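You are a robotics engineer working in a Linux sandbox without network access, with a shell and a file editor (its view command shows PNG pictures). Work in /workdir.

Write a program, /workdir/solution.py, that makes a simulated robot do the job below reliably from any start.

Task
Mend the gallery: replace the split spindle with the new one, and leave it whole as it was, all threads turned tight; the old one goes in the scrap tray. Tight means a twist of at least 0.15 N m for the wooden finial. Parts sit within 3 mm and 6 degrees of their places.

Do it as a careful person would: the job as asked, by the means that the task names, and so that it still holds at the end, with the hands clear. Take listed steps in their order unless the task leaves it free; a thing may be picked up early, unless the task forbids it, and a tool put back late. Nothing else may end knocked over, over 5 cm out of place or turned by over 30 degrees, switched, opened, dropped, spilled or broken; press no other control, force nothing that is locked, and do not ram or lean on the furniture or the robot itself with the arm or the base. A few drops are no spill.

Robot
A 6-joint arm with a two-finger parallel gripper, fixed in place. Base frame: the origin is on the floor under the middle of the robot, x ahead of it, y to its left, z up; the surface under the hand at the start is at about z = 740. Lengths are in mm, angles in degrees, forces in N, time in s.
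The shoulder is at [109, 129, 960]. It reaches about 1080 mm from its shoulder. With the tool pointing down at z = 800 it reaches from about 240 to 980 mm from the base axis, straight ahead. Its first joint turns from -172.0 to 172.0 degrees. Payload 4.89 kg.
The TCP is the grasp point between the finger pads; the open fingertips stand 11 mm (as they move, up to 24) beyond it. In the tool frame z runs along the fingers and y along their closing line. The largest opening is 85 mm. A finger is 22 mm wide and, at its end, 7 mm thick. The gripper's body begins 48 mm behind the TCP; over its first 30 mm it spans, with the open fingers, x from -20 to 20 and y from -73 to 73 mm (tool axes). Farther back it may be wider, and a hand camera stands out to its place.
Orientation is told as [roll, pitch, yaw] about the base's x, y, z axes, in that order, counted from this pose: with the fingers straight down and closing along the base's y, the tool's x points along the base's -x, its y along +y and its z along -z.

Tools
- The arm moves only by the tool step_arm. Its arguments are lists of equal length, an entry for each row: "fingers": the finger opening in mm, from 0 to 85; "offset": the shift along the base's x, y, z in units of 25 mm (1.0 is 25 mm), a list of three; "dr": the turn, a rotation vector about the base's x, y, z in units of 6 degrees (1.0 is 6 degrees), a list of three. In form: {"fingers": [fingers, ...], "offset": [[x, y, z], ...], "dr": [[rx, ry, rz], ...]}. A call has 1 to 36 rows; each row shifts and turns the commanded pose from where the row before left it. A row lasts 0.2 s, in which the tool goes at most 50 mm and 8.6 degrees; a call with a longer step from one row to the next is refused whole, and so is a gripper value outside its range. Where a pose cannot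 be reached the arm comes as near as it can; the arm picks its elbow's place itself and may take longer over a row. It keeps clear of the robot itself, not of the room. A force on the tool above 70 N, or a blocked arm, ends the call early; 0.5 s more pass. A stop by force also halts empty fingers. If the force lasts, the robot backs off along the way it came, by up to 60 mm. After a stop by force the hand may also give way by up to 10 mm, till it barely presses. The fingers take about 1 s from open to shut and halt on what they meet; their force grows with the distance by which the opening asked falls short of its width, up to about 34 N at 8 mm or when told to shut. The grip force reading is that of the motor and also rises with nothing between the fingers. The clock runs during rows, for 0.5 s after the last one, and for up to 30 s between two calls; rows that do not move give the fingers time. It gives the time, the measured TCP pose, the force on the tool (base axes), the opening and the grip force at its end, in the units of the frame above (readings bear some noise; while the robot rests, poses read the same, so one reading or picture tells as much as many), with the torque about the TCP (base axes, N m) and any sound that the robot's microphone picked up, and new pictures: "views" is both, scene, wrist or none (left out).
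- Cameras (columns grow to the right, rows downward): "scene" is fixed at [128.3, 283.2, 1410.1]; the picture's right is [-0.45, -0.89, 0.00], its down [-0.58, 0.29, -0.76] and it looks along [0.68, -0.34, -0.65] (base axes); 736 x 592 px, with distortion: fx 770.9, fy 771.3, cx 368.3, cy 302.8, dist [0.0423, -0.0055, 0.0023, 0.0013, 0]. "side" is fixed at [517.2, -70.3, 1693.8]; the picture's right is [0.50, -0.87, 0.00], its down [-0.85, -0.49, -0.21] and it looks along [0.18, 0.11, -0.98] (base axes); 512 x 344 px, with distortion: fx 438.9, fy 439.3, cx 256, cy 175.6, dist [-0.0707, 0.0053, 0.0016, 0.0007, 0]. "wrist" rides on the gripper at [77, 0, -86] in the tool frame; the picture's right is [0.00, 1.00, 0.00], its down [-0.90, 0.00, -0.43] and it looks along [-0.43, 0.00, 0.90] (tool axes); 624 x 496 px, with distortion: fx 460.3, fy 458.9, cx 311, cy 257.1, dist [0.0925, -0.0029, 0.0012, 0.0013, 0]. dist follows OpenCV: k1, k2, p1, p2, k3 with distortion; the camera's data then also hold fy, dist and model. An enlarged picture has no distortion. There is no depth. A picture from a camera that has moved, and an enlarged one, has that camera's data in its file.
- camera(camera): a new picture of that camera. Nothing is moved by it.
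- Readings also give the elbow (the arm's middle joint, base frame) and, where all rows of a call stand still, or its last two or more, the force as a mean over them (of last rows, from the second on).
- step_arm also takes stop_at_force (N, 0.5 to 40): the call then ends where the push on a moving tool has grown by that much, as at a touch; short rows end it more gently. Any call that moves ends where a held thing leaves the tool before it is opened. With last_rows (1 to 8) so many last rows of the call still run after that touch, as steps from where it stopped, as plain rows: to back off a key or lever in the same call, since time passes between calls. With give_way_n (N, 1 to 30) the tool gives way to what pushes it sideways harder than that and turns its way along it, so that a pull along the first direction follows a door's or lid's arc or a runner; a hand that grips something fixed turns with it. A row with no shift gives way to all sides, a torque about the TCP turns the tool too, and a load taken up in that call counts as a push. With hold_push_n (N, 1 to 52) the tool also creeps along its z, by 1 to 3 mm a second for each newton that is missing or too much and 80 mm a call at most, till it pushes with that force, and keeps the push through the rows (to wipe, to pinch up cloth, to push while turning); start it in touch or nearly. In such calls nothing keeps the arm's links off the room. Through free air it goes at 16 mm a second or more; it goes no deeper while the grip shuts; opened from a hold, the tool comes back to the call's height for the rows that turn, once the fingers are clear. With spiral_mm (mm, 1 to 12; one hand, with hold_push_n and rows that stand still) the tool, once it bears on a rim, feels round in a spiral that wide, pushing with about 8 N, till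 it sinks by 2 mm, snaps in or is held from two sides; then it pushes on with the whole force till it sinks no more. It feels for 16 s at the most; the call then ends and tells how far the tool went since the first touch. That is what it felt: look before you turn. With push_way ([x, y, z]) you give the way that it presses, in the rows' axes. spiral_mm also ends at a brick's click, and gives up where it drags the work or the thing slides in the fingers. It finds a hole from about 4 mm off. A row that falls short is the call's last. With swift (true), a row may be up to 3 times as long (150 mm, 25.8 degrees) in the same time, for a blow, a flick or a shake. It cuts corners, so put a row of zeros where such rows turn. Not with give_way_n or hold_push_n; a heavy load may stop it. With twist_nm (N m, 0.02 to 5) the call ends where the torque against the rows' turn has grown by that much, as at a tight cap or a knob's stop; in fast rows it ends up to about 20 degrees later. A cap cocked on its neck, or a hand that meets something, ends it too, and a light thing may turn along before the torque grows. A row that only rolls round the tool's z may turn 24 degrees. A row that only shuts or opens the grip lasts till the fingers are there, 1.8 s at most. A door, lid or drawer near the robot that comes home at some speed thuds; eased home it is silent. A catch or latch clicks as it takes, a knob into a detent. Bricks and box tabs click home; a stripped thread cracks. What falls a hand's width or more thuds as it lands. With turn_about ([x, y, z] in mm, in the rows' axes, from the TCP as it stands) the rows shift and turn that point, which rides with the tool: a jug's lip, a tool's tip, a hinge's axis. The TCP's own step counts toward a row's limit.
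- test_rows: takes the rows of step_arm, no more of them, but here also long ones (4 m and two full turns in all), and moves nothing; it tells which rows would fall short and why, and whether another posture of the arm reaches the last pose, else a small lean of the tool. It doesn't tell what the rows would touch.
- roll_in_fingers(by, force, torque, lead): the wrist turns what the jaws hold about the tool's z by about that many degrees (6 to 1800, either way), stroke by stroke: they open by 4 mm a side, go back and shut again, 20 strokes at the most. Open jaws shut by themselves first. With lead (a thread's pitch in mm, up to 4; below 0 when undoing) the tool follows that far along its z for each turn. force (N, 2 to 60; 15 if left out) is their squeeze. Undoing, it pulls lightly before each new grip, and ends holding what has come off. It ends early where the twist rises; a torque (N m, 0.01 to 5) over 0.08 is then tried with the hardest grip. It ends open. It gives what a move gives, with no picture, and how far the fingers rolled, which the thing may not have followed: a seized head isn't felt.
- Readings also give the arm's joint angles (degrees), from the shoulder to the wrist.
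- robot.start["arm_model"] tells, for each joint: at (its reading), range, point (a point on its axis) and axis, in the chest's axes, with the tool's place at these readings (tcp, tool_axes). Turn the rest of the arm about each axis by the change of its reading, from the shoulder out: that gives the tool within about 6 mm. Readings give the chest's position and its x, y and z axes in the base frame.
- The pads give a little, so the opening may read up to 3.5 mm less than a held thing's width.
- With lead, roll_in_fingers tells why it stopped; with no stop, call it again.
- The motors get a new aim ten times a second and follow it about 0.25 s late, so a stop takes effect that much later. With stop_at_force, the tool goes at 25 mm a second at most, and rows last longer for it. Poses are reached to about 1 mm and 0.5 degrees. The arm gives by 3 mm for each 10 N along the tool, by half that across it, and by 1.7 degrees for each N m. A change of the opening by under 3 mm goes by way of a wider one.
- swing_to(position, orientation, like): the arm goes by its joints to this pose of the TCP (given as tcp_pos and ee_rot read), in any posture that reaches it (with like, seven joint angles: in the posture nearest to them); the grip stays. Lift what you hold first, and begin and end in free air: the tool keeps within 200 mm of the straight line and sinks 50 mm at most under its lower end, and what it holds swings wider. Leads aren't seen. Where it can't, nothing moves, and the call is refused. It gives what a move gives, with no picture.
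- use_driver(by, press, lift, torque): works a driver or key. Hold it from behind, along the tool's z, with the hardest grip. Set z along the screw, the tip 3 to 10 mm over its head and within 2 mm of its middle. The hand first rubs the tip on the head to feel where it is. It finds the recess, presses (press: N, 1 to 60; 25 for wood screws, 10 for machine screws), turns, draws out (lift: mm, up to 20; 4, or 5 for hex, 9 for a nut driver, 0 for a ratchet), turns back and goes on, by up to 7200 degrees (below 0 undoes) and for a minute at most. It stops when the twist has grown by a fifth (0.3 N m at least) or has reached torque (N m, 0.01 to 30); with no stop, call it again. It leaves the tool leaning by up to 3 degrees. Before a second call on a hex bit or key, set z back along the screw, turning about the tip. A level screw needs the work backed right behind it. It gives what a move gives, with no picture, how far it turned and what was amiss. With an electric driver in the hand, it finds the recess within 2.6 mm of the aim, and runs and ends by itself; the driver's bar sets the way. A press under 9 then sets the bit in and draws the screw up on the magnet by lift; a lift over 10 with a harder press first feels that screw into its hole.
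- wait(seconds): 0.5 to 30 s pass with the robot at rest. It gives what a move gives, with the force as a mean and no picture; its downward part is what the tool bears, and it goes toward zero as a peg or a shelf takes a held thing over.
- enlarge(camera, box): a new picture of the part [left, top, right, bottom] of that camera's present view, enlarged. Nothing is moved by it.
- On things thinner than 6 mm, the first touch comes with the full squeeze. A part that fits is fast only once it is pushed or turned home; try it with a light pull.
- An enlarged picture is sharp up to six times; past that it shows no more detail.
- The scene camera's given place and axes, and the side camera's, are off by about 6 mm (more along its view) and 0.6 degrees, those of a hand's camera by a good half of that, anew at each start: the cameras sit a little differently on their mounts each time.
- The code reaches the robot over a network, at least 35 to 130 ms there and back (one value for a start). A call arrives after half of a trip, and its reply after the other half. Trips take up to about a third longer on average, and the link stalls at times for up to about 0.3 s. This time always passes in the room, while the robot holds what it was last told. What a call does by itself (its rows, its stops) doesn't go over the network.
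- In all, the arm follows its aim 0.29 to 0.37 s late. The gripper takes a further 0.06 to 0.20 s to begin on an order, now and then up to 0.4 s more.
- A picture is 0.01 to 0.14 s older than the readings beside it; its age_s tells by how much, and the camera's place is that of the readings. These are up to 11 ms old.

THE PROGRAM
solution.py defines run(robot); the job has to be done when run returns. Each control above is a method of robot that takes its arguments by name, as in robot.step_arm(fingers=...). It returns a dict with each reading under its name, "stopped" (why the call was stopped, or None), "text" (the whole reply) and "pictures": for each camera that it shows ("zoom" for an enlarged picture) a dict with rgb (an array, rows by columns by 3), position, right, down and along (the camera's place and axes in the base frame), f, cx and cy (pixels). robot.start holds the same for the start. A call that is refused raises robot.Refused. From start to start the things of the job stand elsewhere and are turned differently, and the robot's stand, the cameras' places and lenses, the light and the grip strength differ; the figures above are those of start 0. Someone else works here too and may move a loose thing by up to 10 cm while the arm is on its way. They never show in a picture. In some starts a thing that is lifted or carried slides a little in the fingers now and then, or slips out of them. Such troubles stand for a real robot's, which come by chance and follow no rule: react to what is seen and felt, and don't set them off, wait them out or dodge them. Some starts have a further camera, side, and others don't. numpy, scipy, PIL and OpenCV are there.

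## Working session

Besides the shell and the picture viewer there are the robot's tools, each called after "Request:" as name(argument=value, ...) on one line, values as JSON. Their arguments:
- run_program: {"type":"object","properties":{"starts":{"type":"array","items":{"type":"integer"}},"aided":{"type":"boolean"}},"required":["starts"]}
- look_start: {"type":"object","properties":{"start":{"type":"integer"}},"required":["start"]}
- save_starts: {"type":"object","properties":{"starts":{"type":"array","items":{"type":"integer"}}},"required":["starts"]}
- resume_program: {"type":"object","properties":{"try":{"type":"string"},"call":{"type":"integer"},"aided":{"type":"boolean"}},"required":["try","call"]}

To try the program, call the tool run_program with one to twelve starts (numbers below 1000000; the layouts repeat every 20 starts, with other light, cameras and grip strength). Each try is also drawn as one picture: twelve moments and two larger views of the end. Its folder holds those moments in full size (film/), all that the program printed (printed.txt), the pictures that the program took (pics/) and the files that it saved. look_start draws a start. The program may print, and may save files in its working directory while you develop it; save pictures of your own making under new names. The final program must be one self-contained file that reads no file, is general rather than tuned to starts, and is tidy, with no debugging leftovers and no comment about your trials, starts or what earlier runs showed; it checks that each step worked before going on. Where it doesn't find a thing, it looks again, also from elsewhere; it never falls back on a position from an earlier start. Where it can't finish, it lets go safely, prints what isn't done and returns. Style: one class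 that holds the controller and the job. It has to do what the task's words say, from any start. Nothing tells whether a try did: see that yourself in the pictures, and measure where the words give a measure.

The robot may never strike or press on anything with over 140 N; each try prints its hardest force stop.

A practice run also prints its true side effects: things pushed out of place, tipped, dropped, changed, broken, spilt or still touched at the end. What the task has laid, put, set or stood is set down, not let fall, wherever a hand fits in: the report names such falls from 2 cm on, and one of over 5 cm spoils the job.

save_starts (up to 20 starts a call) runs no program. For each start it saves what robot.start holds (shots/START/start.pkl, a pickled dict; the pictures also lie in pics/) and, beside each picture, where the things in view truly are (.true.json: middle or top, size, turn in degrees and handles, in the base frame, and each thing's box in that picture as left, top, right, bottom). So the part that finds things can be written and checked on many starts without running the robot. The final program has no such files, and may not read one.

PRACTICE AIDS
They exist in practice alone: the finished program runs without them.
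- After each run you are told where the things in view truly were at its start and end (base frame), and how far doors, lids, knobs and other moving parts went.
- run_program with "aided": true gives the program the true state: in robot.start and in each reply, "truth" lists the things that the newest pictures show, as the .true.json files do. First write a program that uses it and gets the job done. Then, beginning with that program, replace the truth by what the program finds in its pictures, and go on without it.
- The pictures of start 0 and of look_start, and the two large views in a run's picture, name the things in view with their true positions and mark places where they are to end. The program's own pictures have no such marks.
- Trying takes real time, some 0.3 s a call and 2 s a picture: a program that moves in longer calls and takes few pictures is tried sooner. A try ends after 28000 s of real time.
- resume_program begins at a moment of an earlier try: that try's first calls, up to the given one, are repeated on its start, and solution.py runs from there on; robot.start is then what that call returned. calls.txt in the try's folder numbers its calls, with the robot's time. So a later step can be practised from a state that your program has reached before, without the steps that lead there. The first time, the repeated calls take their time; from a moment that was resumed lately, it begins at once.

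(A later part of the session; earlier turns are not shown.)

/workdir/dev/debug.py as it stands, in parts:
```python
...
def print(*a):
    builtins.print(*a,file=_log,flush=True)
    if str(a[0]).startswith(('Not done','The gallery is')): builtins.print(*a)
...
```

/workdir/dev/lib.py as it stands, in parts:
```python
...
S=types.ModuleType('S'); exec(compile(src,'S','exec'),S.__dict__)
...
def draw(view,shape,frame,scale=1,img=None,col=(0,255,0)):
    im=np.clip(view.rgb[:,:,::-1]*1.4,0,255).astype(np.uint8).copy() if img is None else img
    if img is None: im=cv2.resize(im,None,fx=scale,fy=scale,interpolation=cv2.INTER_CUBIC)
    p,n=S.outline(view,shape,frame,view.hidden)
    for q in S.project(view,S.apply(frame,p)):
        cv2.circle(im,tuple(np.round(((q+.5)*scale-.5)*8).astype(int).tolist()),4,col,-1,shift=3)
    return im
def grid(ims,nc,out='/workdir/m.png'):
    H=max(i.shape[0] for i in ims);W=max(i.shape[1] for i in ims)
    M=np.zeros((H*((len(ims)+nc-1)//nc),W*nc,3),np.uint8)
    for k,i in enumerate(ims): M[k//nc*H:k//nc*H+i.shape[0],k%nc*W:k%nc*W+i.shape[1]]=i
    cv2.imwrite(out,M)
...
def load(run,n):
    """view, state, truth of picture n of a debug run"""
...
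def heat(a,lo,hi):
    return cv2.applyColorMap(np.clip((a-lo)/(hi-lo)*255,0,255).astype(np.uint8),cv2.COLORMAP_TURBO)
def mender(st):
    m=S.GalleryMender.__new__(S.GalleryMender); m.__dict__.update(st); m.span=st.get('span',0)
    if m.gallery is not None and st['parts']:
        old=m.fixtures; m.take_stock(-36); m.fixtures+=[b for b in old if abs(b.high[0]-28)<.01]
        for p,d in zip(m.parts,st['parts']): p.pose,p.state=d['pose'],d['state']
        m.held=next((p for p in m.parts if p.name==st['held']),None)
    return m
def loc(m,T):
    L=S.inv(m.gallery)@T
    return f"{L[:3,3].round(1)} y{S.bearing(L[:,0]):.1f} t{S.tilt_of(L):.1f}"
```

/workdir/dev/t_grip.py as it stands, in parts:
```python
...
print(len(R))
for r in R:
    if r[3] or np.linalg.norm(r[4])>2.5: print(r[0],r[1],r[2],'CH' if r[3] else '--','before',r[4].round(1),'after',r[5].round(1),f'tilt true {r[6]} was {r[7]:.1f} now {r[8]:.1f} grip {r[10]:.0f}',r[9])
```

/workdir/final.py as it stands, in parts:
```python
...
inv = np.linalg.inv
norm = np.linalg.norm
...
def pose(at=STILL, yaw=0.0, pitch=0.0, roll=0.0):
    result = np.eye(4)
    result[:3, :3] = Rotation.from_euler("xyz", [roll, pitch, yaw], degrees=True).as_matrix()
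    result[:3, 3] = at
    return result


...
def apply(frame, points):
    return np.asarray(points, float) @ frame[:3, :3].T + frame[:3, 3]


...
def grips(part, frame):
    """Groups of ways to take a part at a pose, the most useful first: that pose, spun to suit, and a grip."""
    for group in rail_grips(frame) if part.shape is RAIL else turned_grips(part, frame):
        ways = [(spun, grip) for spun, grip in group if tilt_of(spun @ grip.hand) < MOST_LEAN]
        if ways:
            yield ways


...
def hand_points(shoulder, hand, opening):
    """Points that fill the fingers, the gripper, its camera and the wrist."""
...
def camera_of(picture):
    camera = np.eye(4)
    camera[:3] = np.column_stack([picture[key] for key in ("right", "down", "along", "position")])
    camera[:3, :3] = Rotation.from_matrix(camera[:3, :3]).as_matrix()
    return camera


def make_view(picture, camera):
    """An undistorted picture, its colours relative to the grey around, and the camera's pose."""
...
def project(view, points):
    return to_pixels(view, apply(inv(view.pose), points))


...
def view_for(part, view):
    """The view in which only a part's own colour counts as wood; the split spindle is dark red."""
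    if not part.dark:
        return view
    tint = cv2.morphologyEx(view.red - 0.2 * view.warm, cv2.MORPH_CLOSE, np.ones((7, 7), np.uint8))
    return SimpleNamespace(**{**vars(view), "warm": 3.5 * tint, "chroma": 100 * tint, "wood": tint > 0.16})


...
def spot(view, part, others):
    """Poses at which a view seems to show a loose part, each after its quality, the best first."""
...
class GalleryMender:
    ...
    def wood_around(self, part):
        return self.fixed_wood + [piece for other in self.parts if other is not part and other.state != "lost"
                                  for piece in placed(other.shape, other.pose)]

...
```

```bash
cd /workdir; ls runs | sed 's/_start.*//' | uniq -c | tr '\n' ' '; sed -i 's/^for r in R:/pickle.dump(R,open("\/tmp\/grips.pkl","wb"))\nfor r in R if len(sys.argv)>2 else []:/' dev/t_grip.py; OMP_NUM_THREADS=1 python dev/t_grip.py 016,017,018,019,020,021 2>&1 | tail -3; python - <<'E'
import pickle,numpy as np
np.set_printoptions(suppress=True,precision=1)
R=pickle.load(open('/tmp/grips.pkl','rb'))
for k in ('finial','rail','split','new'):
    A=[r for r in R if k in r[2]]
    print(k,len(A),'changed',sum(r[3] for r in A))
    e0=np.array([r[4] for r in A]); e1=np.array([r[5] for r in A])
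    print(' before med',np.median(e0,0),'sd',e0.std(0),' after med',np.median(e1,0),'sd',e1.std(0))
    for r in A:
        if r[3] or np.linalg.norm(r[4])>3.5: print('  ',r[0],r[1],'CH' if r[3] else '--',r[4],r[5],f'true {r[6]} was {r[7]:.1f} now {r[8]:.1f} grip {r[10]:.0f}',float(r[9][0]))
E
```

```text
      1 002       1 003       1 004       1 005       1 006       1 007       1 008       1 009       1 010       1 011       1 012       4 014       4 015       6 016      12 017       8 018       8 019       6 020      12 021       8 022       1 023       1 024       8 025 629
finial 315 changed 4
 before med [ 0.   0.  -1.1] sd [0.6 0.3 4.5]  after med [ 0.3 -0.  -1.5] sd [0.5 0.4 4.7]
   017_start115 146 -- [-1.6 -0.  -3.3] [-0.6 -0.  -1.3] true 0 was 0.4 now 0.7 grip 0 0.78
   018_start200 107 -- [  0.2   0.1 -14.7] [  0.5   0.  -16.1] true 179 was 0.2 now 1.3 grip 0 0.73
   018_start200 111 -- [  0.7   0.3 -14.7] [  0.9   0.5 -15.8] true 180 was 0.2 now 0.9 grip 0 0.41
   018_start200 116 -- [  1.2   0.1 -14.6] [  1.4   0.1 -15.5] true 179 was 0.3 now 0.4 grip 0 0.6
   018_start200 121 -- [  1.2   0.2 -13.7] [  1.3   0.2 -14.6] true 179 was 0.1 now 0.6 grip 0 0.58
   018_start200 126 -- [  0.6  -0.5 -14.6] [  0.7  -0.5 -15.5] true 179 was 0.1 now 0.8 grip 0 0.62
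   018_start200 133 -- [  0.6  -0.2 -14.3] [  0.8  -0.  -15.4] true 180 was 0.1 now 0.7 grip 0 0.4
   018_start200 138 -- [  0.6  -0.4 -13.8] [  0.7  -0.3 -14.7] true 179 was 0.1 now 0.7 grip 0 0.58
   018_start200 143 -- [  0.   -0.  -14.7] [  0.1   0.  -15.6] true 179 was 0.0 now 0.9 grip 0 0.61
   018_start200 148 -- [  1.2  -0.  -14.4] [  1.4  -0.  -15.4] true 179 was 0.2 now 1.4 grip 0 0.59
   018_start200 155 -- [ -0.1  -0.1 -14.5] [  0.1   0.1 -15.6] true 179 was 0.3 now 0.7 grip 0 0.42
   018_start200 160 -- [  0.8   0.1 -14.6] [  0.9   0.1 -15.5] true 179 was 0.2 now 0.6 grip 0 0.6
   018_start200 165 -- [  0.9  -0.5 -13.9] [  1.   -0.5 -14.9] true 179 was 0.2 now 0.7 grip 0 0.59
   018_start200 170 -- [  0.4  -0.3 -14.5] [  0.5  -0.3 -15.5] true 179 was 0.2 now 0.8 grip 0 0.59
   018_start200 177 -- [  0.6  -0.5 -14.8] [  0.8  -0.3 -15.9] true 180 was 0.3 now 1.1 grip 0 0.43
   018_start200 182 -- [  0.2  -0.5 -13.8] [  0.3  -0.4 -14.6] true 179 was 0.1 now 0.5 grip 0 0.6
   018_start200 187 -- [  0.3   0.1 -14.3] [  0.3   0.1 -15.1] true 179 was 0.2 now 0.9 grip 0 0.57
   018_start200 192 -- [  1.    0.2 -14.3] [  1.1   0.2 -15.2] true 179 was 0.1 now 0.8 grip 0 0.6
   018_start200 199 -- [  0.7  -0.  -14.6] [  0.9   0.2 -15.7] true 179 was 0.2 now 0.4 grip 0 0.42
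   018_start200 204 -- [  0.5   0.3 -14.6] [  0.5   0.3 -15.4] true 179 was 0.1 now 0.6 grip 0 0.58
   018_start200 209 -- [  0.2   0.2 -14.7] [  0.3   0.3 -15.5] true 179 was 0.2 now 0.7 grip 0 0.58
   018_start200 214 -- [  0.7  -0.1 -13.9] [  0.8  -0.  -14.8] true 179 was 0.1 now 1.0 grip 0 0.61
   018_start200 219 -- [ -0.2   0.1 -14.3] [ -0.1   0.3 -15.4] true 179 was 0.2 now 0.5 grip 0 0.44
   018_start200 224 -- [  0.4   0.3 -14.1] [  0.4   0.3 -14.9] true 178 was 0.1 now 0.7 grip 0 0.57
   018_start200 229 -- [  0.3  -0.3 -14.1] [  0.4  -0.3 -15. ] true 179 was 0.1 now 0.5 grip 0 0.59
   018_start200 234 -- [  0.3  -0.4 -14.3] [  0.4  -0.3 -15.2] true 179 was 0.1 now 0.6 grip 0 0.6
   018_start200 241 -- [  0.3   0.1 -14. ] [  0.5   0.4 -15.1] true 179 was 0.3 now 0.8 grip 0 0.4
   018_start200 246 -- [  0.5  -0.5 -14.3] [  0.6  -0.4 -15.1] true 178 was 0.3 now 0.4 grip 0 0.57
   018_start200 251 -- [  0.1   0.4 -13.7] [  0.2   0.4 -14.5] true 179 was 0.1 now 0.7 grip 0 0.58
   018_start200 256 -- [  0.3   0.5 -13.6] [  0.4   0.5 -14.6] true 179 was 0.1 now 1.0 grip 0 0.6
   018_start200 263 -- [ -0.1   0.3 -14.1] [  0.1   0.6 -15.2] true 179 was 0.1 now 0.6 grip 0 0.42
   018_start200 268 -- [  1.   -0.1 -13.9] [  1.   -0.  -14.8] true 179 was 0.4 now 0.8 grip 0 0.6
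   018_start200 273 -- [  0.1  -0.1 -14.4] [  0.2   0.  -15.2] true 179 was 0.3 now 0.6 grip 0 0.56
   018_start200 278 -- [  0.3  -0.  -13.7] [  0.3   0.  -14.5] true 179 was 0.1 now 0.6 grip 0 0.59
   018_start200 285 -- [  0.3   0.3 -14.2] [  0.5   0.6 -15.3] true 179 was 0.1 now 0.5 grip 0 0.42
   018_start200 290 -- [  0.5   0.1 -14. ] [  0.5   0.2 -14.8] true 178 was 0.1 now 0.3 grip 0 0.6
   018_start200 295 -- [  0.8   0.4 -14.5] [  0.9   0.4 -15.4] true 179 was 0.0 now 0.6 grip 0 0.58
   018_start200 300 -- [  0.6  -0.6 -13.5] [  0.7  -0.5 -14.4] true 179 was 0.0 now 0.9 grip 0 0.61
   018_start200 307 -- [  1.2  -0.  -14.1] [  1.3   0.2 -15.2] true 179 was 0.1 now 0.7 grip 0 0.44
   018_start200 312 -- [ -0.    0.2 -13.8] [  0.    0.2 -14.6] true 179 was 0.0 now 0.6 grip 0 0.59
   018_start200 317 -- [  0.6  -0.  -13.9] [  0.7   0.  -14.7] true 179 was 0.0 now 0.4 grip 0 0.6
   018_start200 322 -- [  0.2   0.4 -13.9] [  0.4   0.4 -14.9] true 179 was 0.0 now 0.6 grip 0 0.59
   020_start226 234 CH [-1.1  0.  -4.3] [-0.9 -0.1 -1.1] true 0 was 0.2 now 1.0 grip 1 0.76
   021_start303 146 -- [ 1.4 -0.2 -3.2] [ 1.3 -0.3 -2.9] true 0 was 0.1 now 0.3 grip 0 0.79
   021_start306 85 CH [-0.1 -0.3 -5.3] [ 0.8 -0.1 -1.9] true 0 was 0.1 now 0.4 grip 0 0.91
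   021_start309 146 CH [-0.1 -0.4 -4.8] [-0.2 -0.3 -1. ] true 0 was 0.4 now 0.6 grip 0 0.86
   021_start318 86 CH [-0.2  0.4 -4.8] [ 0.4  0.5 -1.4] true 0 was 0.1 now 0.4 grip 0 0.94
rail 188 changed 50
 before med [ 0.1  0.  -0.5] sd [0.9 0.4 1.4]  after med [ 0.1  0.1 -1.1] sd [0.9 0.5 1.7]
   017_start103 287 CH [ 0.4  0.  -1.1] [ 0.4  0.3 -0. ] true 0 was 0.0 now 1.6 grip 2 0.9
   017_start105 244 CH [ 1.3 -0.2  2.1] [ 1.3 -0.3 -0.2] true 0 was 0.1 now 0.5 grip 0 1.0
   017_start115 165 -- [ 0.3 -0.1 -3.7] [ 0.3  0.  -2.8] true 0 was 0.1 now 0.3 grip 0 1.0
   017_start115 244 CH [ 0.  -0.2 -0.7] [ 0.   0.1 -3.8] true 0 was 0.2 now 0.4 grip 0 1.0
   017_start115 247 -- [ 0.1  0.  -3.8] [ 0.1  0.1 -4. ] true 0 was 0.2 now 0.3 grip 0 1.0
   017_start117 157 CH [-0.2 -0.2 -0.5] [-0.2  0.  -2.6] true 0 was 0.1 now 0.9 grip 1 0.93
   017_start119 160 CH [ 0.3  0.4 -0.6] [ 0.3  0.8 -2.4] true 0 was 0.3 now 0.8 grip 1 0.99
   017_start119 243 CH [ 0.2  0.1 -0.8] [ 0.2  0.5 -2.7] true 0 was 0.1 now 1.0 grip 1 0.86
   017_start119 246 -- [ 1.   0.7 -3.3] [ 1.   0.7 -3.5] true 1 was 0.2 now 0.0 grip 1 0.88
   018_start201 297 CH [-0.7  0.7 -0.2] [-0.7  1.6 -4.2] true 0 was 0.2 now 2.0 grip 2 0.9
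   018_start201 335 CH [-1.   0.3  0. ] [-1.   0.9 -1.8] true 1 was 0.1 now 1.0 grip 1 1.0
   018_start201 544 CH [ 9.6 -0.4 -3.6] [ 9.6 -0.7  3.2] true 172 was 0.1 now 11.9 grip 12 0.64
   018_start201 567 CH [ 0.1 -0.5 -0.6] [ 0.1 -0.2  1.7] true 180 was 0.1 now 1.6 grip 2 0.94
   018_start201 589 CH [ 0.1 -0.5  0.8] [ 0.1 -0.6  2. ] true 180 was 0.1 now 1.7 grip 3 0.86
   018_start201 619 CH [ 0.1  0.4 -0.1] [ 0.1  1.2 -3.5] true 180 was 0.1 now 1.2 grip 1 0.91
   018_start201 671 CH [-0.9  0.5 -1.3] [-0.9  1.3 -4.1] true 180 was 0.1 now 1.4 grip 1 0.9
   018_start201 674 -- [-1.1  1.  -3.9] [-1.1  1.  -4.6] true 178 was 0.3 now 0.0 grip 1 0.91
   018_start201 693 CH [ 1.3  1.5 -1.6] [ 1.3  1.9 -8.4] true 178 was 0.2 now 3.7 grip 5 0.74
   018_start202 241 CH [ 0.8 -0.1 -0.5] [ 0.8 -0.4  1.2] true 0 was 0.1 now 1.1 grip 1 1.0
   018_start202 269 CH [-0.3 -0.  -0.7] [-0.3 -0.5  1.5] true 173 was 7.8 now 7.1 grip 1 0.99
   018_start202 272 CH [ 0.  -0.6  2. ] [ 0.  -0.6 -0.6] true 179 was 0.2 now 1.5 grip 1 0.82
   018_start202 395 CH [-0.7  0.1  0.1] [-0.7 -0.2  4.5] true 180 was 0.0 now 1.7 grip 2 0.8
   018_start204 385 CH [ 0.3 -0.3 -0.2] [ 0.3  0.1 -0.2] true 1 was 0.3 now 1.3 grip 2 0.91
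   018_start205 310 CH [-0.6 -0.1 -1. ] [-0.6  0.5  0.4] true 1 was 0.2 now 2.1 grip 2 1.0
   018_start205 504 CH [ 0.  -0.3  0.4] [0.  0.  2.4] true 0 was 0.2 now 2.4 grip 2 0.83
   018_start207 233 CH [ 0.5 -0.2 -2.2] [ 0.5 -0.1 -0.8] true 3 was 0.0 now 3.3 grip 3 1.0
   018_start207 265 CH [ 0.3  0.1 -0.3] [0.3 0.1 0.3] true 0 was 0.1 now 1.4 grip 1 0.91
   018_start207 418 CH [ 0.3 -0.1  0.1] [ 0.3 -0.1  1.8] true 0 was 0.1 now 2.5 grip 3 0.78
   018_start213 237 CH [ 0.4 -0.4 -0.9] [ 0.4 -0.5 -3.3] true 0 was 0.1 now 0.7 grip 1 0.99
   018_start213 408 CH [ 0.3  0.4 -0.4] [0.3 0.7 1.7] true 0 was 0.2 now 2.1 grip 2 0.82
   018_start213 433 CH [ 0.5  0.2 -1.1] [ 0.5  0.1 -3.2] true 0 was 0.1 now 0.6 grip 1 1.0
   018_start214 238 CH [ 0.3  0.4 -0.2] [ 0.3  0.8 -2.5] true 0 was 0.4 now 0.6 grip 1 0.94
   018_start214 381 CH [0.  0.3 0.8] [ 0.   0.3 -2.1] true 0 was 0.0 now 0.8 grip 16 0.99
   020_start220 257 CH [ 0.2 -0.  -0.2] [ 0.2  0.3 -2.7] true 0 was 0.2 now 1.1 grip 1 0.89
   020_start220 301 CH [-1.6 -0.   0.4] [-1.6  0.1 -3. ] true 90 was 89.9 now 90.5 grip 46 0.99
   020_start223 235 CH [-0.1  0.1 -0.9] [-0.1 -0.1 -4. ] true 0 was 0.2 now 1.8 grip 2 0.83
   020_start223 263 CH [ 0.1 -0.2 -1.4] [ 0.1 -0.1  1. ] true 0 was 0.1 now 2.3 grip 2 0.79
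   020_start226 423 CH [-0.1 -0.3 -0.3] [-0.1 -0.3  0.2] true 0 was 0.2 now 1.3 grip 1 0.98
   020_start229 514 CH [-0.3  0.3  0.6] [-0.3 -0.1  2.7] true 125 was 124.3 now 124.3 grip 178 0.9
   020_start229 518 CH [-0.7 -0.8  2.7] [-0.7 -0.8 -3.5] true 177 was 180.0 now 174.9 grip 177 0.84
   020_start229 556 CH [-0.7  0.1  0.1] [-0.7  0.2 -3.3] true 90 was 89.9 now 89.9 grip 45 0.99
   020_start229 559 -- [-0.5 -0.1 -3.7] [-0.5 -0.2 -3.6] true 1 was 0.2 now 0.1 grip 45 0.99
   020_start232 488 CH [ 0.4 -0.1  0. ] [ 0.4 -0.1  0.4] true 1 was 0.0 now 1.4 grip 1 0.84
   020_start232 492 CH [ 0.1 -0.3  0.3] [ 0.1 -0.4 -2.1] true 1 was 0.2 now 1.9 grip 0 0.95
   021_start300 252 CH [ 0.8 -0.3 -0.5] [ 0.8 -0.7 -3.8] true 0 was 0.3 now 1.7 grip 2 0.82
   021_start303 161 CH [ 0.4 -0.5 -1.8] [ 0.4 -0.6 -3.7] true 0 was 0.2 now 0.6 grip 1 1.0
   021_start303 165 -- [ 0.  -0.3 -3.9] [ 0.  -0.4 -4.4] true 1 was 0.2 now 0.2 grip 1 1.0
   021_start303 252 CH [ 0.9 -0.2 -1.1] [ 0.9 -0.1 -0. ] true 0 was 0.1 now 1.7 grip 2 0.83
   021_start306 255 CH [ 0.2 -0.8  0.2] [ 0.2 -0.7 -2.4] true 0 was 0.2 now 0.4 grip 1 1.0
   021_start308 280 CH [ 0.2  0.5 -0.2] [0.2 0.6 1.2] true 0 was 0.2 now 2.0 grip 2 0.81
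   021_start309 188 CH [-0.5 -0.6 -0.3] [-0.5 -0.8 -3.8] true 6 was 5.8 now 6.7 grip 2 0.83
   021_start309 191 -- [ 0.1 -0.5 -3.9] [ 0.1 -0.5 -4.2] true 2 was 0.2 now 0.1 grip 2 0.85
   021_start309 277 CH [ 1.  -0.  -0.2] [ 1.   0.2 -2. ] true 0 was 0.1 now 0.8 grip 1 0.86
   021_start309 280 CH [  0.4   0.1 -10.8] [ 0.4 -0.  -3.4] true 9 was 0.4 now 8.7 grip 8 1.0
   021_start312 166 CH [ 0.1  0.5 -1.4] [ 0.1  0.5 -0.5] true 0 was 0.1 now 1.0 grip 1 1.0
   021_start316 252 CH [-1.1  0.5 -1.5] [-1.1  0.5  1.2] true 0 was 0.1 now 1.0 grip 1 1.0
   021_start318 253 CH [ 0.7  0.4 -1.1] [ 0.7  0.3 -0.2] true 0 was 0.1 now 1.3 grip 1 0.9
split 43 changed 2
 before med [-0.2  0.1 -0.4] sd [1.2 0.3 1.1]  after med [-0.4  0.1  0.3] sd [1.2 0.4 1.4]
   018_start207 309 CH [-0.2 -0.4 -0.7] [-0.7 -0.3  1.8] true 71 was 70.0 now 67.6 grip 63 0.77
   020_start226 289 -- [-7.6  0.1 -7. ] [-7.6  0.1 -7. ] true 0 was 0.1 now 0.1 grip 45 0.0
   021_start303 180 CH [-1.  -0.1 -1.9] [-0.9 -0.   0.9] true 0 was 0.2 now 0.8 grip 46 0.65
new 83 changed 0
 before med [-0.1  0.  -0.1] sd [0.4 0.3 0.7]  after med [-0.3  0.  -0. ] sd [0.5 0.4 0.7]
```

```bash
cd /workdir; cat > /tmp/a.py <<'E'
import sys; sys.path.insert(0,'/workdir/dev')
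from lib import *
ims=[]
for n in (690,693,695,697):
    v,st,tr=load('025_start436',n); m=mender(st)
    w=S.view_for(m.old,v); o=m.wood_around(m.old)
    sp=S.spot(w,m.old,o)
    print(n,loc(m,v.hand),[(round(q,2),loc(m,f)) for q,f in sp])
    im=draw(v,S.SPINDLE,sp[0][1] if sp else m.old.pose)
    ims+= [im,heat(w.chroma,0,40)]
grid(ims,4)
E
python /tmp/a.py; grep -n "call=69[0-9]" runs/025_start436/log.txt | cut -c1-220; grep -B12 -A3 "measure.*call=697" runs/025_start436/log.txt | cut -c1-150
```

```text
690 [  71.1 -128.7  288.8] y90.3 t0.3 [(np.float64(0.57), '[ -88.9 -131.5    0. ] y-24.3 t0.0')]
693 [-133.9 -131.3  201.3] y89.9 t0.1 [(np.float64(0.53), '[ -71.2 -142.6    7.3] y150.6 t90.0')]
695 [ -44.3 -130.7  201.6] y89.9 t0.1 [(np.float64(0.55), '[-148.9 -100.3    7.3] y-28.6 t90.0')]
697 [ -87.7 -202.1  200.9] y89.9 t0.1 [(np.float64(0.59), '[-225.4   22.4    7.3] y109.8 t90.0'), (np.float64(0.55), '[ -66.8 -145.6    7.3] y143.1 t90.0')]
517:  measure['split spindle', '', ''] t=1147.7 call=697 hand=[ -87.7 -202.1  200.9] y89.9 t0.1 o=85.3 F=[0.4 0.5 0.2] r=False pose=[-10.4 -35.1 119.5] y12.0 t13.7 lost cpu=1.6
INJECT lay the split spindle in the tray at part [-18.7 -22.4 119.8] y8.1 t9.3
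      SOUND ['heard: thud']
 !find_tray[] t=1127.9 call=679 hand=[-14.7 -20.4 204.2] y21.0 t37.1 o=23.2 F=[-0.1  0.1  0.1] RuntimeError('the split spindle slipped from the finger
!scrap['split spindle'] t=1127.9 call=679 hand=[-14.7 -20.4 204.2] y21.0 t37.1 o=23.2 F=[-0.1  0.1  0.1] RuntimeError('the split spindle slipped from 
lay the split spindle in the tray: the split spindle slipped from the fingers
 find_tray[] t=1133.6 call=683 hand=[139.2 -99.7 189.3] y89.9 t0.2 o=85.3 F=[-1.  -0.2 -0.4] r=True [139.1 -99.8   0. ] y95.2 t0.0 cpu=0.8
      fit share=0.32 moved=[-1.  10.9 -5.6] turn=[-13.   -3.9   0.9]
      fit share=0.43 moved=[ 1.2  2.2 -0.5] turn=[0.8 0.7 0.7]
      fit share=0.32 moved=[ 3.6 -1.9 -0.9] turn=[ -0.4   1.8 -11.1]
      fit share=0.22 moved=[-5.5  1.6 -8.1] turn=[-9.9 -6.2 -0.6]
      fit share=0.44 moved=[ 1.5 -1.1 -5.9] turn=[-12.4   5.2  -4.7]
      fit share=0.39 moved=[ 0.8  3.7 -0.2] turn=[-0.2  1.   5.1]
  measure['split spindle', '', ''] t=1147.7 call=697 hand=[ -87.7 -202.1  200.9] y89.9 t0.1 o=85.3 F=[0.4 0.5 0.2] r=False pose=[-10.4 -35.1 119.5] y1
      fit share=0.40 moved=[ 0.9  0.9 -2.1] turn=[-1.4  1.   3.6]
      fit share=0.44 moved=[ 1.3  1.6 -2.8] turn=[-0.6 -0.9  0. ]
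      fit share=0.33 moved=[ 3.9  2.5 -5.7] turn=[ 0.2 -2.7 -1.1]
```

View /workdir/m.png

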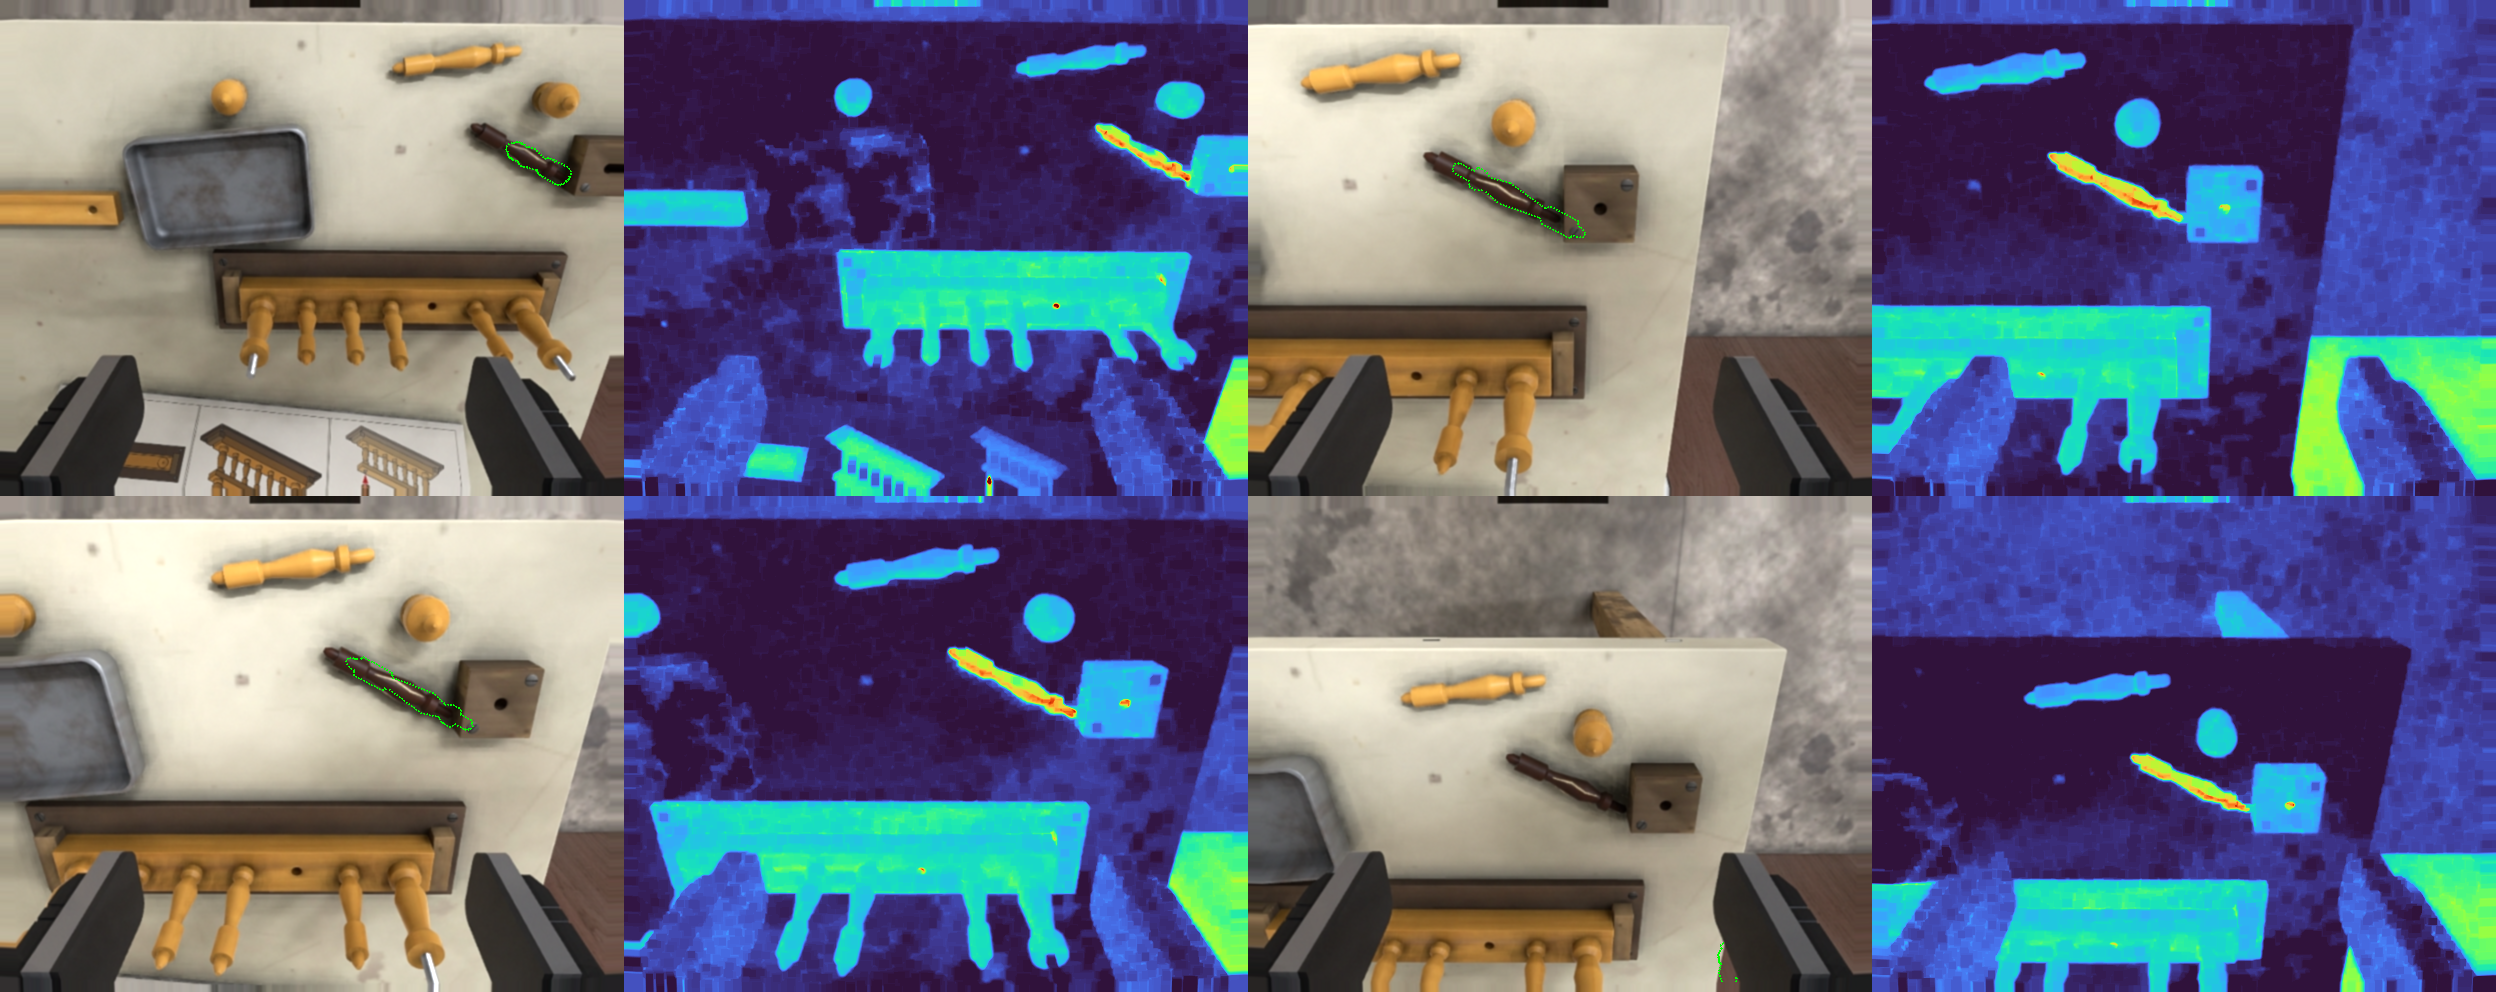

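```bash
cd /workdir; cat > /tmp/a.py <<'E'
import sys; sys.path.insert(0,'/workdir/dev')
from lib import *
ims=[]
for n in range(110,126):
    if not os.path.exists(f'/workdir/runs/025_start422/v{n:03d}.png'): continue
    v,st,tr=load('025_start422',n); m=mender(st)
    print(n,loc(m,v.hand),[(t['name'],S.apply(S.inv(m.gallery),t['centre']).round(1),t['tilt']) for t in tr if 'centre' in t and 'finial' in t['name']])
    ims.append(draw(v,S.FINIAL,m.finials[0].pose))
grid(ims[:6],3)
E
python /tmp/a.py; grep "call=120" runs/025_start422/log.txt | cut -c1-220; grep -A2 -B1 -E "^ *120\b" runs/025_start422/calls.txt | cut -c1-400; ls runs/025_start422 | grep -v -e png -e pkl
```

```text
110 [-147.1  -53.2  199.6] y89.9 t0.3 [('wooden finial', array([-100.3,  -64.6,   11.1]), 90), ('wooden finial', array([109.8,   0.1, 134.1]), 0)]
112 [-58.8 -49.7 198.9] y89.9 t0.2 [('wooden finial', array([-100.3,  -64.6,   11.1]), 90), ('wooden finial', array([109.8,   0.1, 134.1]), 0)]
114 [-106.4 -121.7  201.2] y89.9 t0.3 [('wooden finial', array([-100.3,  -64.6,   11.1]), 90), ('wooden finial', array([109.8,   0.1, 134.1]), 0)]
118 [-100.3  -62.9   74.9] y93.4 t0.2 [('wooden finial', array([-100.3,  -64.6,   11.1]), 90), ('wooden finial', array([109.8,   0.1, 134.1]), 0)]
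125 [ -74.8 -169.2  184.5] y90.2 t0.3 [('wooden finial', array([-100.3,  -64.6,   11.1]), 90), ('wooden finial', array([109.8,   0.1, 134.1]), 0)]
!pick['left finial', '', '', 13.0] t=200.9 call=120 hand=[-102.   -61.5   30.4] y93.4 t0.3 o=36.9 F=[ 0.1 -0.3  1. ] RuntimeError("a move fell short: stopped in row 6: the force on the tool changed by as much as was aske
119 198.8 s step_arm
120 200.9 s step_arm
121 202.2 s step_arm
122 204.8 s step_arm
calls.txt
film
log.txt
pics
printed.txt
solution.py
```

View /workdir/m.png

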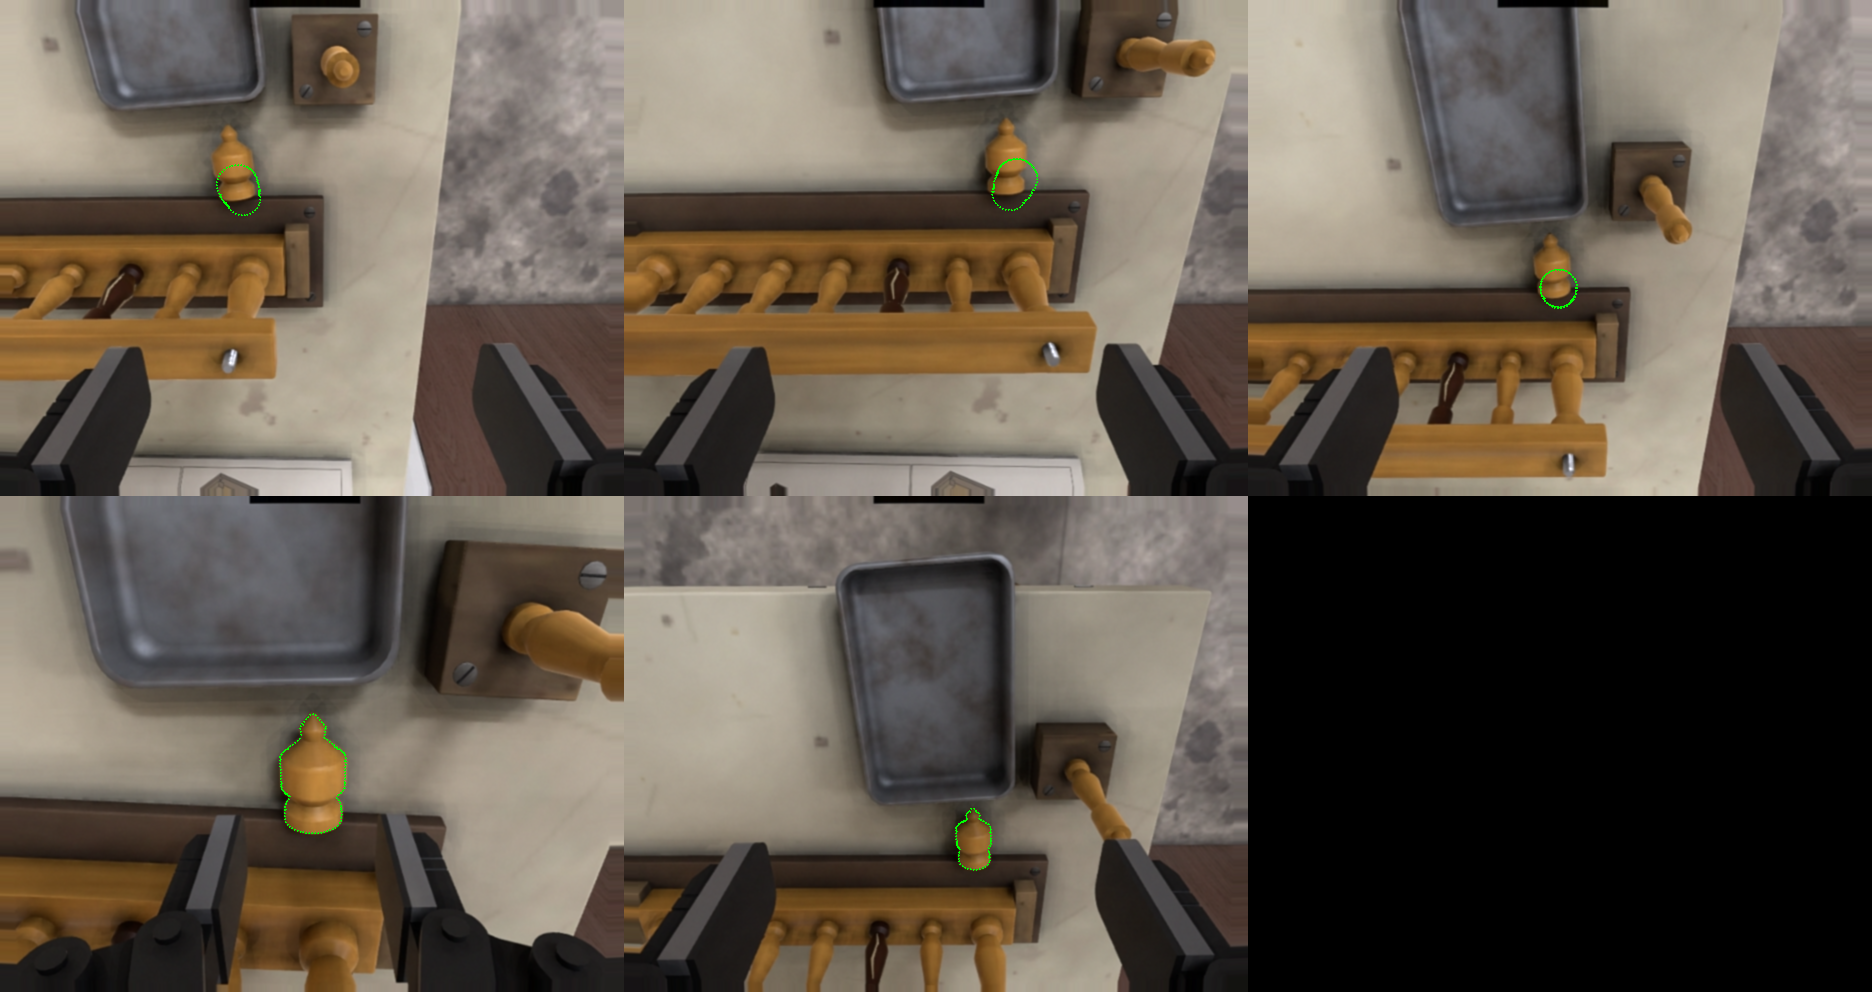

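```bash
cd /workdir; cat > solution.py <<'E'
import cv2, numpy as np
def run(robot):
    print(robot.start['tcp_pos'], robot.start['ee_rot'], robot.start['opening'])
    r=robot.step_arm(fingers=[36.5]*10, offset=[[0,0,-0.1]]*10, dr=[[0,0,0]]*10, stop_at_force=10)
    print(r['text'])
    for k in range(3):
        r=robot.step_arm(fingers=[36.5]*3, offset=[[0,0,-0.05],[0,0,0],[0,0,0]], dr=[[0,0,0]]*3)
        print(r['tcp_pos'],r['force'],r['ft_torque'])
    for c in robot.start.get('pictures',{}) or ('scene','side','wrist'):
        try:
            p=robot.camera(camera=c)['pictures'][c]; cv2.imwrite(c+'_x.png',p['rgb'][:,:,::-1])
        except Exception as e: print(e)
E
```

```text
(no output)
```

Request:
resume_program(try="025_start422", call=119)

```text
start 422: the program ran to its end; ended at 205 s after 7 calls; force stops 0; side effects: ga rail is still touched; picture: runs/026_start422/film.png
truly, at the start (base frame, mm): spindle middle [298.0, 605.0, 803.0], turned 0.0 degrees; spindle middle [210.0, 485.0, 794.0], turned 0.0 degrees; spindle middle [370.0, 605.0, 803.0], turned 0.0 degrees; spindle middle [406.0, 605.0, 803.0], turned 0.0 degrees; spindle middle [442.0, 605.0, 803.0], turned 0.0 degrees; gallery hand rail middle [370.0, 605.0, 848.0], turned 0.0 degrees; wooden finial middle [260.0, 605.0, 875.0], turned 0.0 degrees; wooden finial middle [480.0, 605.0, 875.0], turned 0.0 degrees; split spindle middle [334.0, 605.0, 803.0], turned 0.0 degrees; scrap tray top [291.0, 471.0, 744.0], turned 5.0 degrees; scrap tray middle [291.0, 471.0, 753.0], turned 5.0 degrees
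truly, at the end (base frame, mm): spindle middle [298.0, 605.0, 803.0], turned 0.0 degrees; spindle middle [210.0, 485.0, 794.0], turned 0.0 degrees; spindle middle [370.0, 605.0, 803.0], turned 0.0 degrees; spindle middle [406.0, 605.0, 803.0], turned 0.0 degrees; spindle middle [442.0, 605.0, 803.0], turned 0.0 degrees; gallery hand rail middle [370.0, 605.0, 848.0], turned 0.0 degrees; wooden finial middle [265.0, 565.0, 761.0], turned -177.0 degrees; wooden finial middle [480.0, 605.0, 875.0], turned 0.0 degrees; split spindle middle [334.0, 605.0, 803.0], turned 0.0 degrees; scrap tray top [296.0, 437.0, 744.0], turned 4.0 degrees; scrap tray middle [296.0, 437.0, 753.0], turned 4.0 degrees; gallery leaflet middle [404.0, 891.0, 873.0], turned -2.0 degrees
[268.8, 541.8, 792.7] [-0.2, -0.1, 93.4] 36.9
time: 200.8
tcp_pos: [268.5, 541.8, 771.1]
ee_rot: [0.0, -0.7, 93.4]
force: [0.9, 0.2, 1.3]
ft_torque: [0.04, -0.02, 0.02]
opening: 36.9
grasp_force: 0.1
joint angles: [55.4, 31.6, 0.0, 110.7, 142.8, 89.6, -38.0]
elbow: [183.5, 186.2, 1323.3]
joints allow a turn about the tool's z of: [210.0, -130.0]
chest position: [0.1, -0.2, 959.9]
chest axes: [[1.0, 0.0, 0.0], [0.0, 1.0, 0.0001], [0.0, -0.0001, 1.0]]
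stopped in row 10: the force on the tool changed by as much as was asked; the commanded pose now lies on the row's line, as far along as the tool got
[268.3, 541.5, 771.3] [0.0, 1.5, 2.3] [0.09, -0.02, -0.03]
[268.8, 541.7, 771.2] [-1.9, 0.3, 4.5] [0.19, -0.13, 0.08]
[268.7, 541.9, 771.0] [-0.7, 1.0, 7.1] [0.18, -0.1, 0.07]
```

```bash
cd /workdir; ls runs/026_start422 runs/026_start422/film; cat > solution.py <<'E'
import cv2, numpy as np, pickle
def run(robot):
    out=[]
    def shot(name):
        r=robot.wait(seconds=0.5)
        p=robot.camera(camera='scene')['pictures']['scene']
        d=np.array(r['tcp_pos'])+(0,0,110)-p['position']
        u=p['cx']+p['f']*(d@p['right'])/(d@p['along']); v=p['cy']+p['f']*(d@p['down'])/(d@p['along'])
        box=[int(max(u-190,0)),int(max(v-190,0)),int(min(u+190,735)),int(min(v+190,591))]
        z=robot.enlarge(camera='scene',box=box)['pictures']['zoom']
        out.append((r['tcp_pos'],r['ee_rot'],r['opening'],r['joint angles'],dict(z)))
    r=robot.step_arm(fingers=[36]*4, offset=[[1,0,-1.2]]*4, dr=[[0,0,0]]*4)
    shot('a')
    for k in range(5):
        robot.step_arm(fingers=[36]*4, offset=[[0,0,0]]*4, dr=[[0,0,(1.875 if k<2 else -3.75 if k==2 else -3.75)]]*4) if k!=2 else robot.step_arm(fingers=[36]*6, offset=[[0,0,0]]*6, dr=[[0,0,-3.75]]*6)
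        shot('a')
    pickle.dump(out,open('shots.pkl','wb'))
E
```

```text
runs/026_start422:
calls.txt
film
film.png
pics
printed.txt
scene_x.png
side_x.png
solution.py
wrist_x.png

runs/026_start422/film:
00_0s.png
01_16s.png
02_35s.png
03_51s.png
04_74s.png
05_86s.png
06_104s.png
07_117s.png
08_143s.png
09_164s.png
10_196s.png
11_205s.png
```

Request:
run_program(starts=[0])

```text
start 0: the program ran to its end; ended at 18 s after 24 calls; force stops 0; side effects: none; picture: runs/027_start0/film.png
truly, at the start (base frame, mm): spindle middle [639.0, 146.0, 803.0], turned -45.0 degrees; spindle middle [491.0, 124.0, 794.0], turned -45.0 degrees; spindle middle [689.0, 95.0, 803.0], turned -45.0 degrees; spindle middle [715.0, 70.0, 803.0], turned -45.0 degrees; spindle middle [740.0, 45.0, 803.0], turned -45.0 degrees; gallery hand rail middle [689.0, 95.0, 848.0], turned -45.0 degrees; wooden finial middle [612.0, 173.0, 875.0], turned -45.0 degrees; wooden finial middle [767.0, 18.0, 875.0], turned -45.0 degrees; split spindle middle [664.0, 121.0, 803.0], turned -45.0 degrees; scrap tray top [810.0, -124.0, 744.0], turned -45.0 degrees; scrap tray middle [810.0, -124.0, 753.0], turned -45.0 degrees
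truly, at the end (base frame, mm): spindle middle [639.0, 146.0, 803.0], turned -45.0 degrees; spindle middle [491.0, 124.0, 794.0], turned -45.0 degrees; spindle middle [689.0, 95.0, 803.0], turned -45.0 degrees; spindle middle [715.0, 70.0, 803.0], turned -45.0 degrees; spindle middle [740.0, 45.0, 803.0], turned -45.0 degrees; gallery hand rail middle [689.0, 95.0, 848.0], turned -45.0 degrees; wooden finial middle [612.0, 173.0, 875.0], turned -45.0 degrees; wooden finial middle [767.0, 18.0, 875.0], turned -45.0 degrees; split spindle middle [664.0, 121.0, 803.0], turned -45.0 degrees; scrap tray top [810.0, -124.0, 744.0], turned -45.0 degrees; scrap tray middle [810.0, -124.0, 753.0], turned -45.0 degrees; gallery leaflet middle [908.0, 177.0, 873.0], turned -61.0 degrees
```

```bash
cd /workdir; cat > dev/t_hand.py <<'E'
import sys; sys.path.insert(0,'/workdir/dev')
from lib import *
out=pickle.load(open('/workdir/runs/027_start0/shots.pkl','rb'))
ims=[]
for pos,rot,o,j,z in out:
    hand=S.pose(pos,rot[2],rot[1],rot[0]); v=S.make_view(z,S.camera_of(z))
    im=np.clip(z['rgb'][:,:,::-1].astype(float)**0.6*9,0,255).astype(np.uint8).copy()
    P=S.hand_points(np.array([109,129,960.]),hand,o)
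    im2=im.copy()
    for q in S.project(v,P): cv2.circle(im2,tuple(np.round(q).astype(int).tolist()),1,(0,255,0),-1)
    ims.append(im2); print(rot,im.shape)
grid(ims,3)
E
python dev/t_hand.py
```

```text
[0.0, -0.1, 0.0] (589, 736, 3)
[0.0, -0.1, 45.0] (589, 736, 3)
[0.1, -0.1, 89.8] (589, 736, 3)
[-0.1, -0.2, -44.8] (589, 736, 3)
[-0.1, -0.2, -135.0] (589, 736, 3)
[-0.1, 0.0, 167.2] (589, 736, 3)
```

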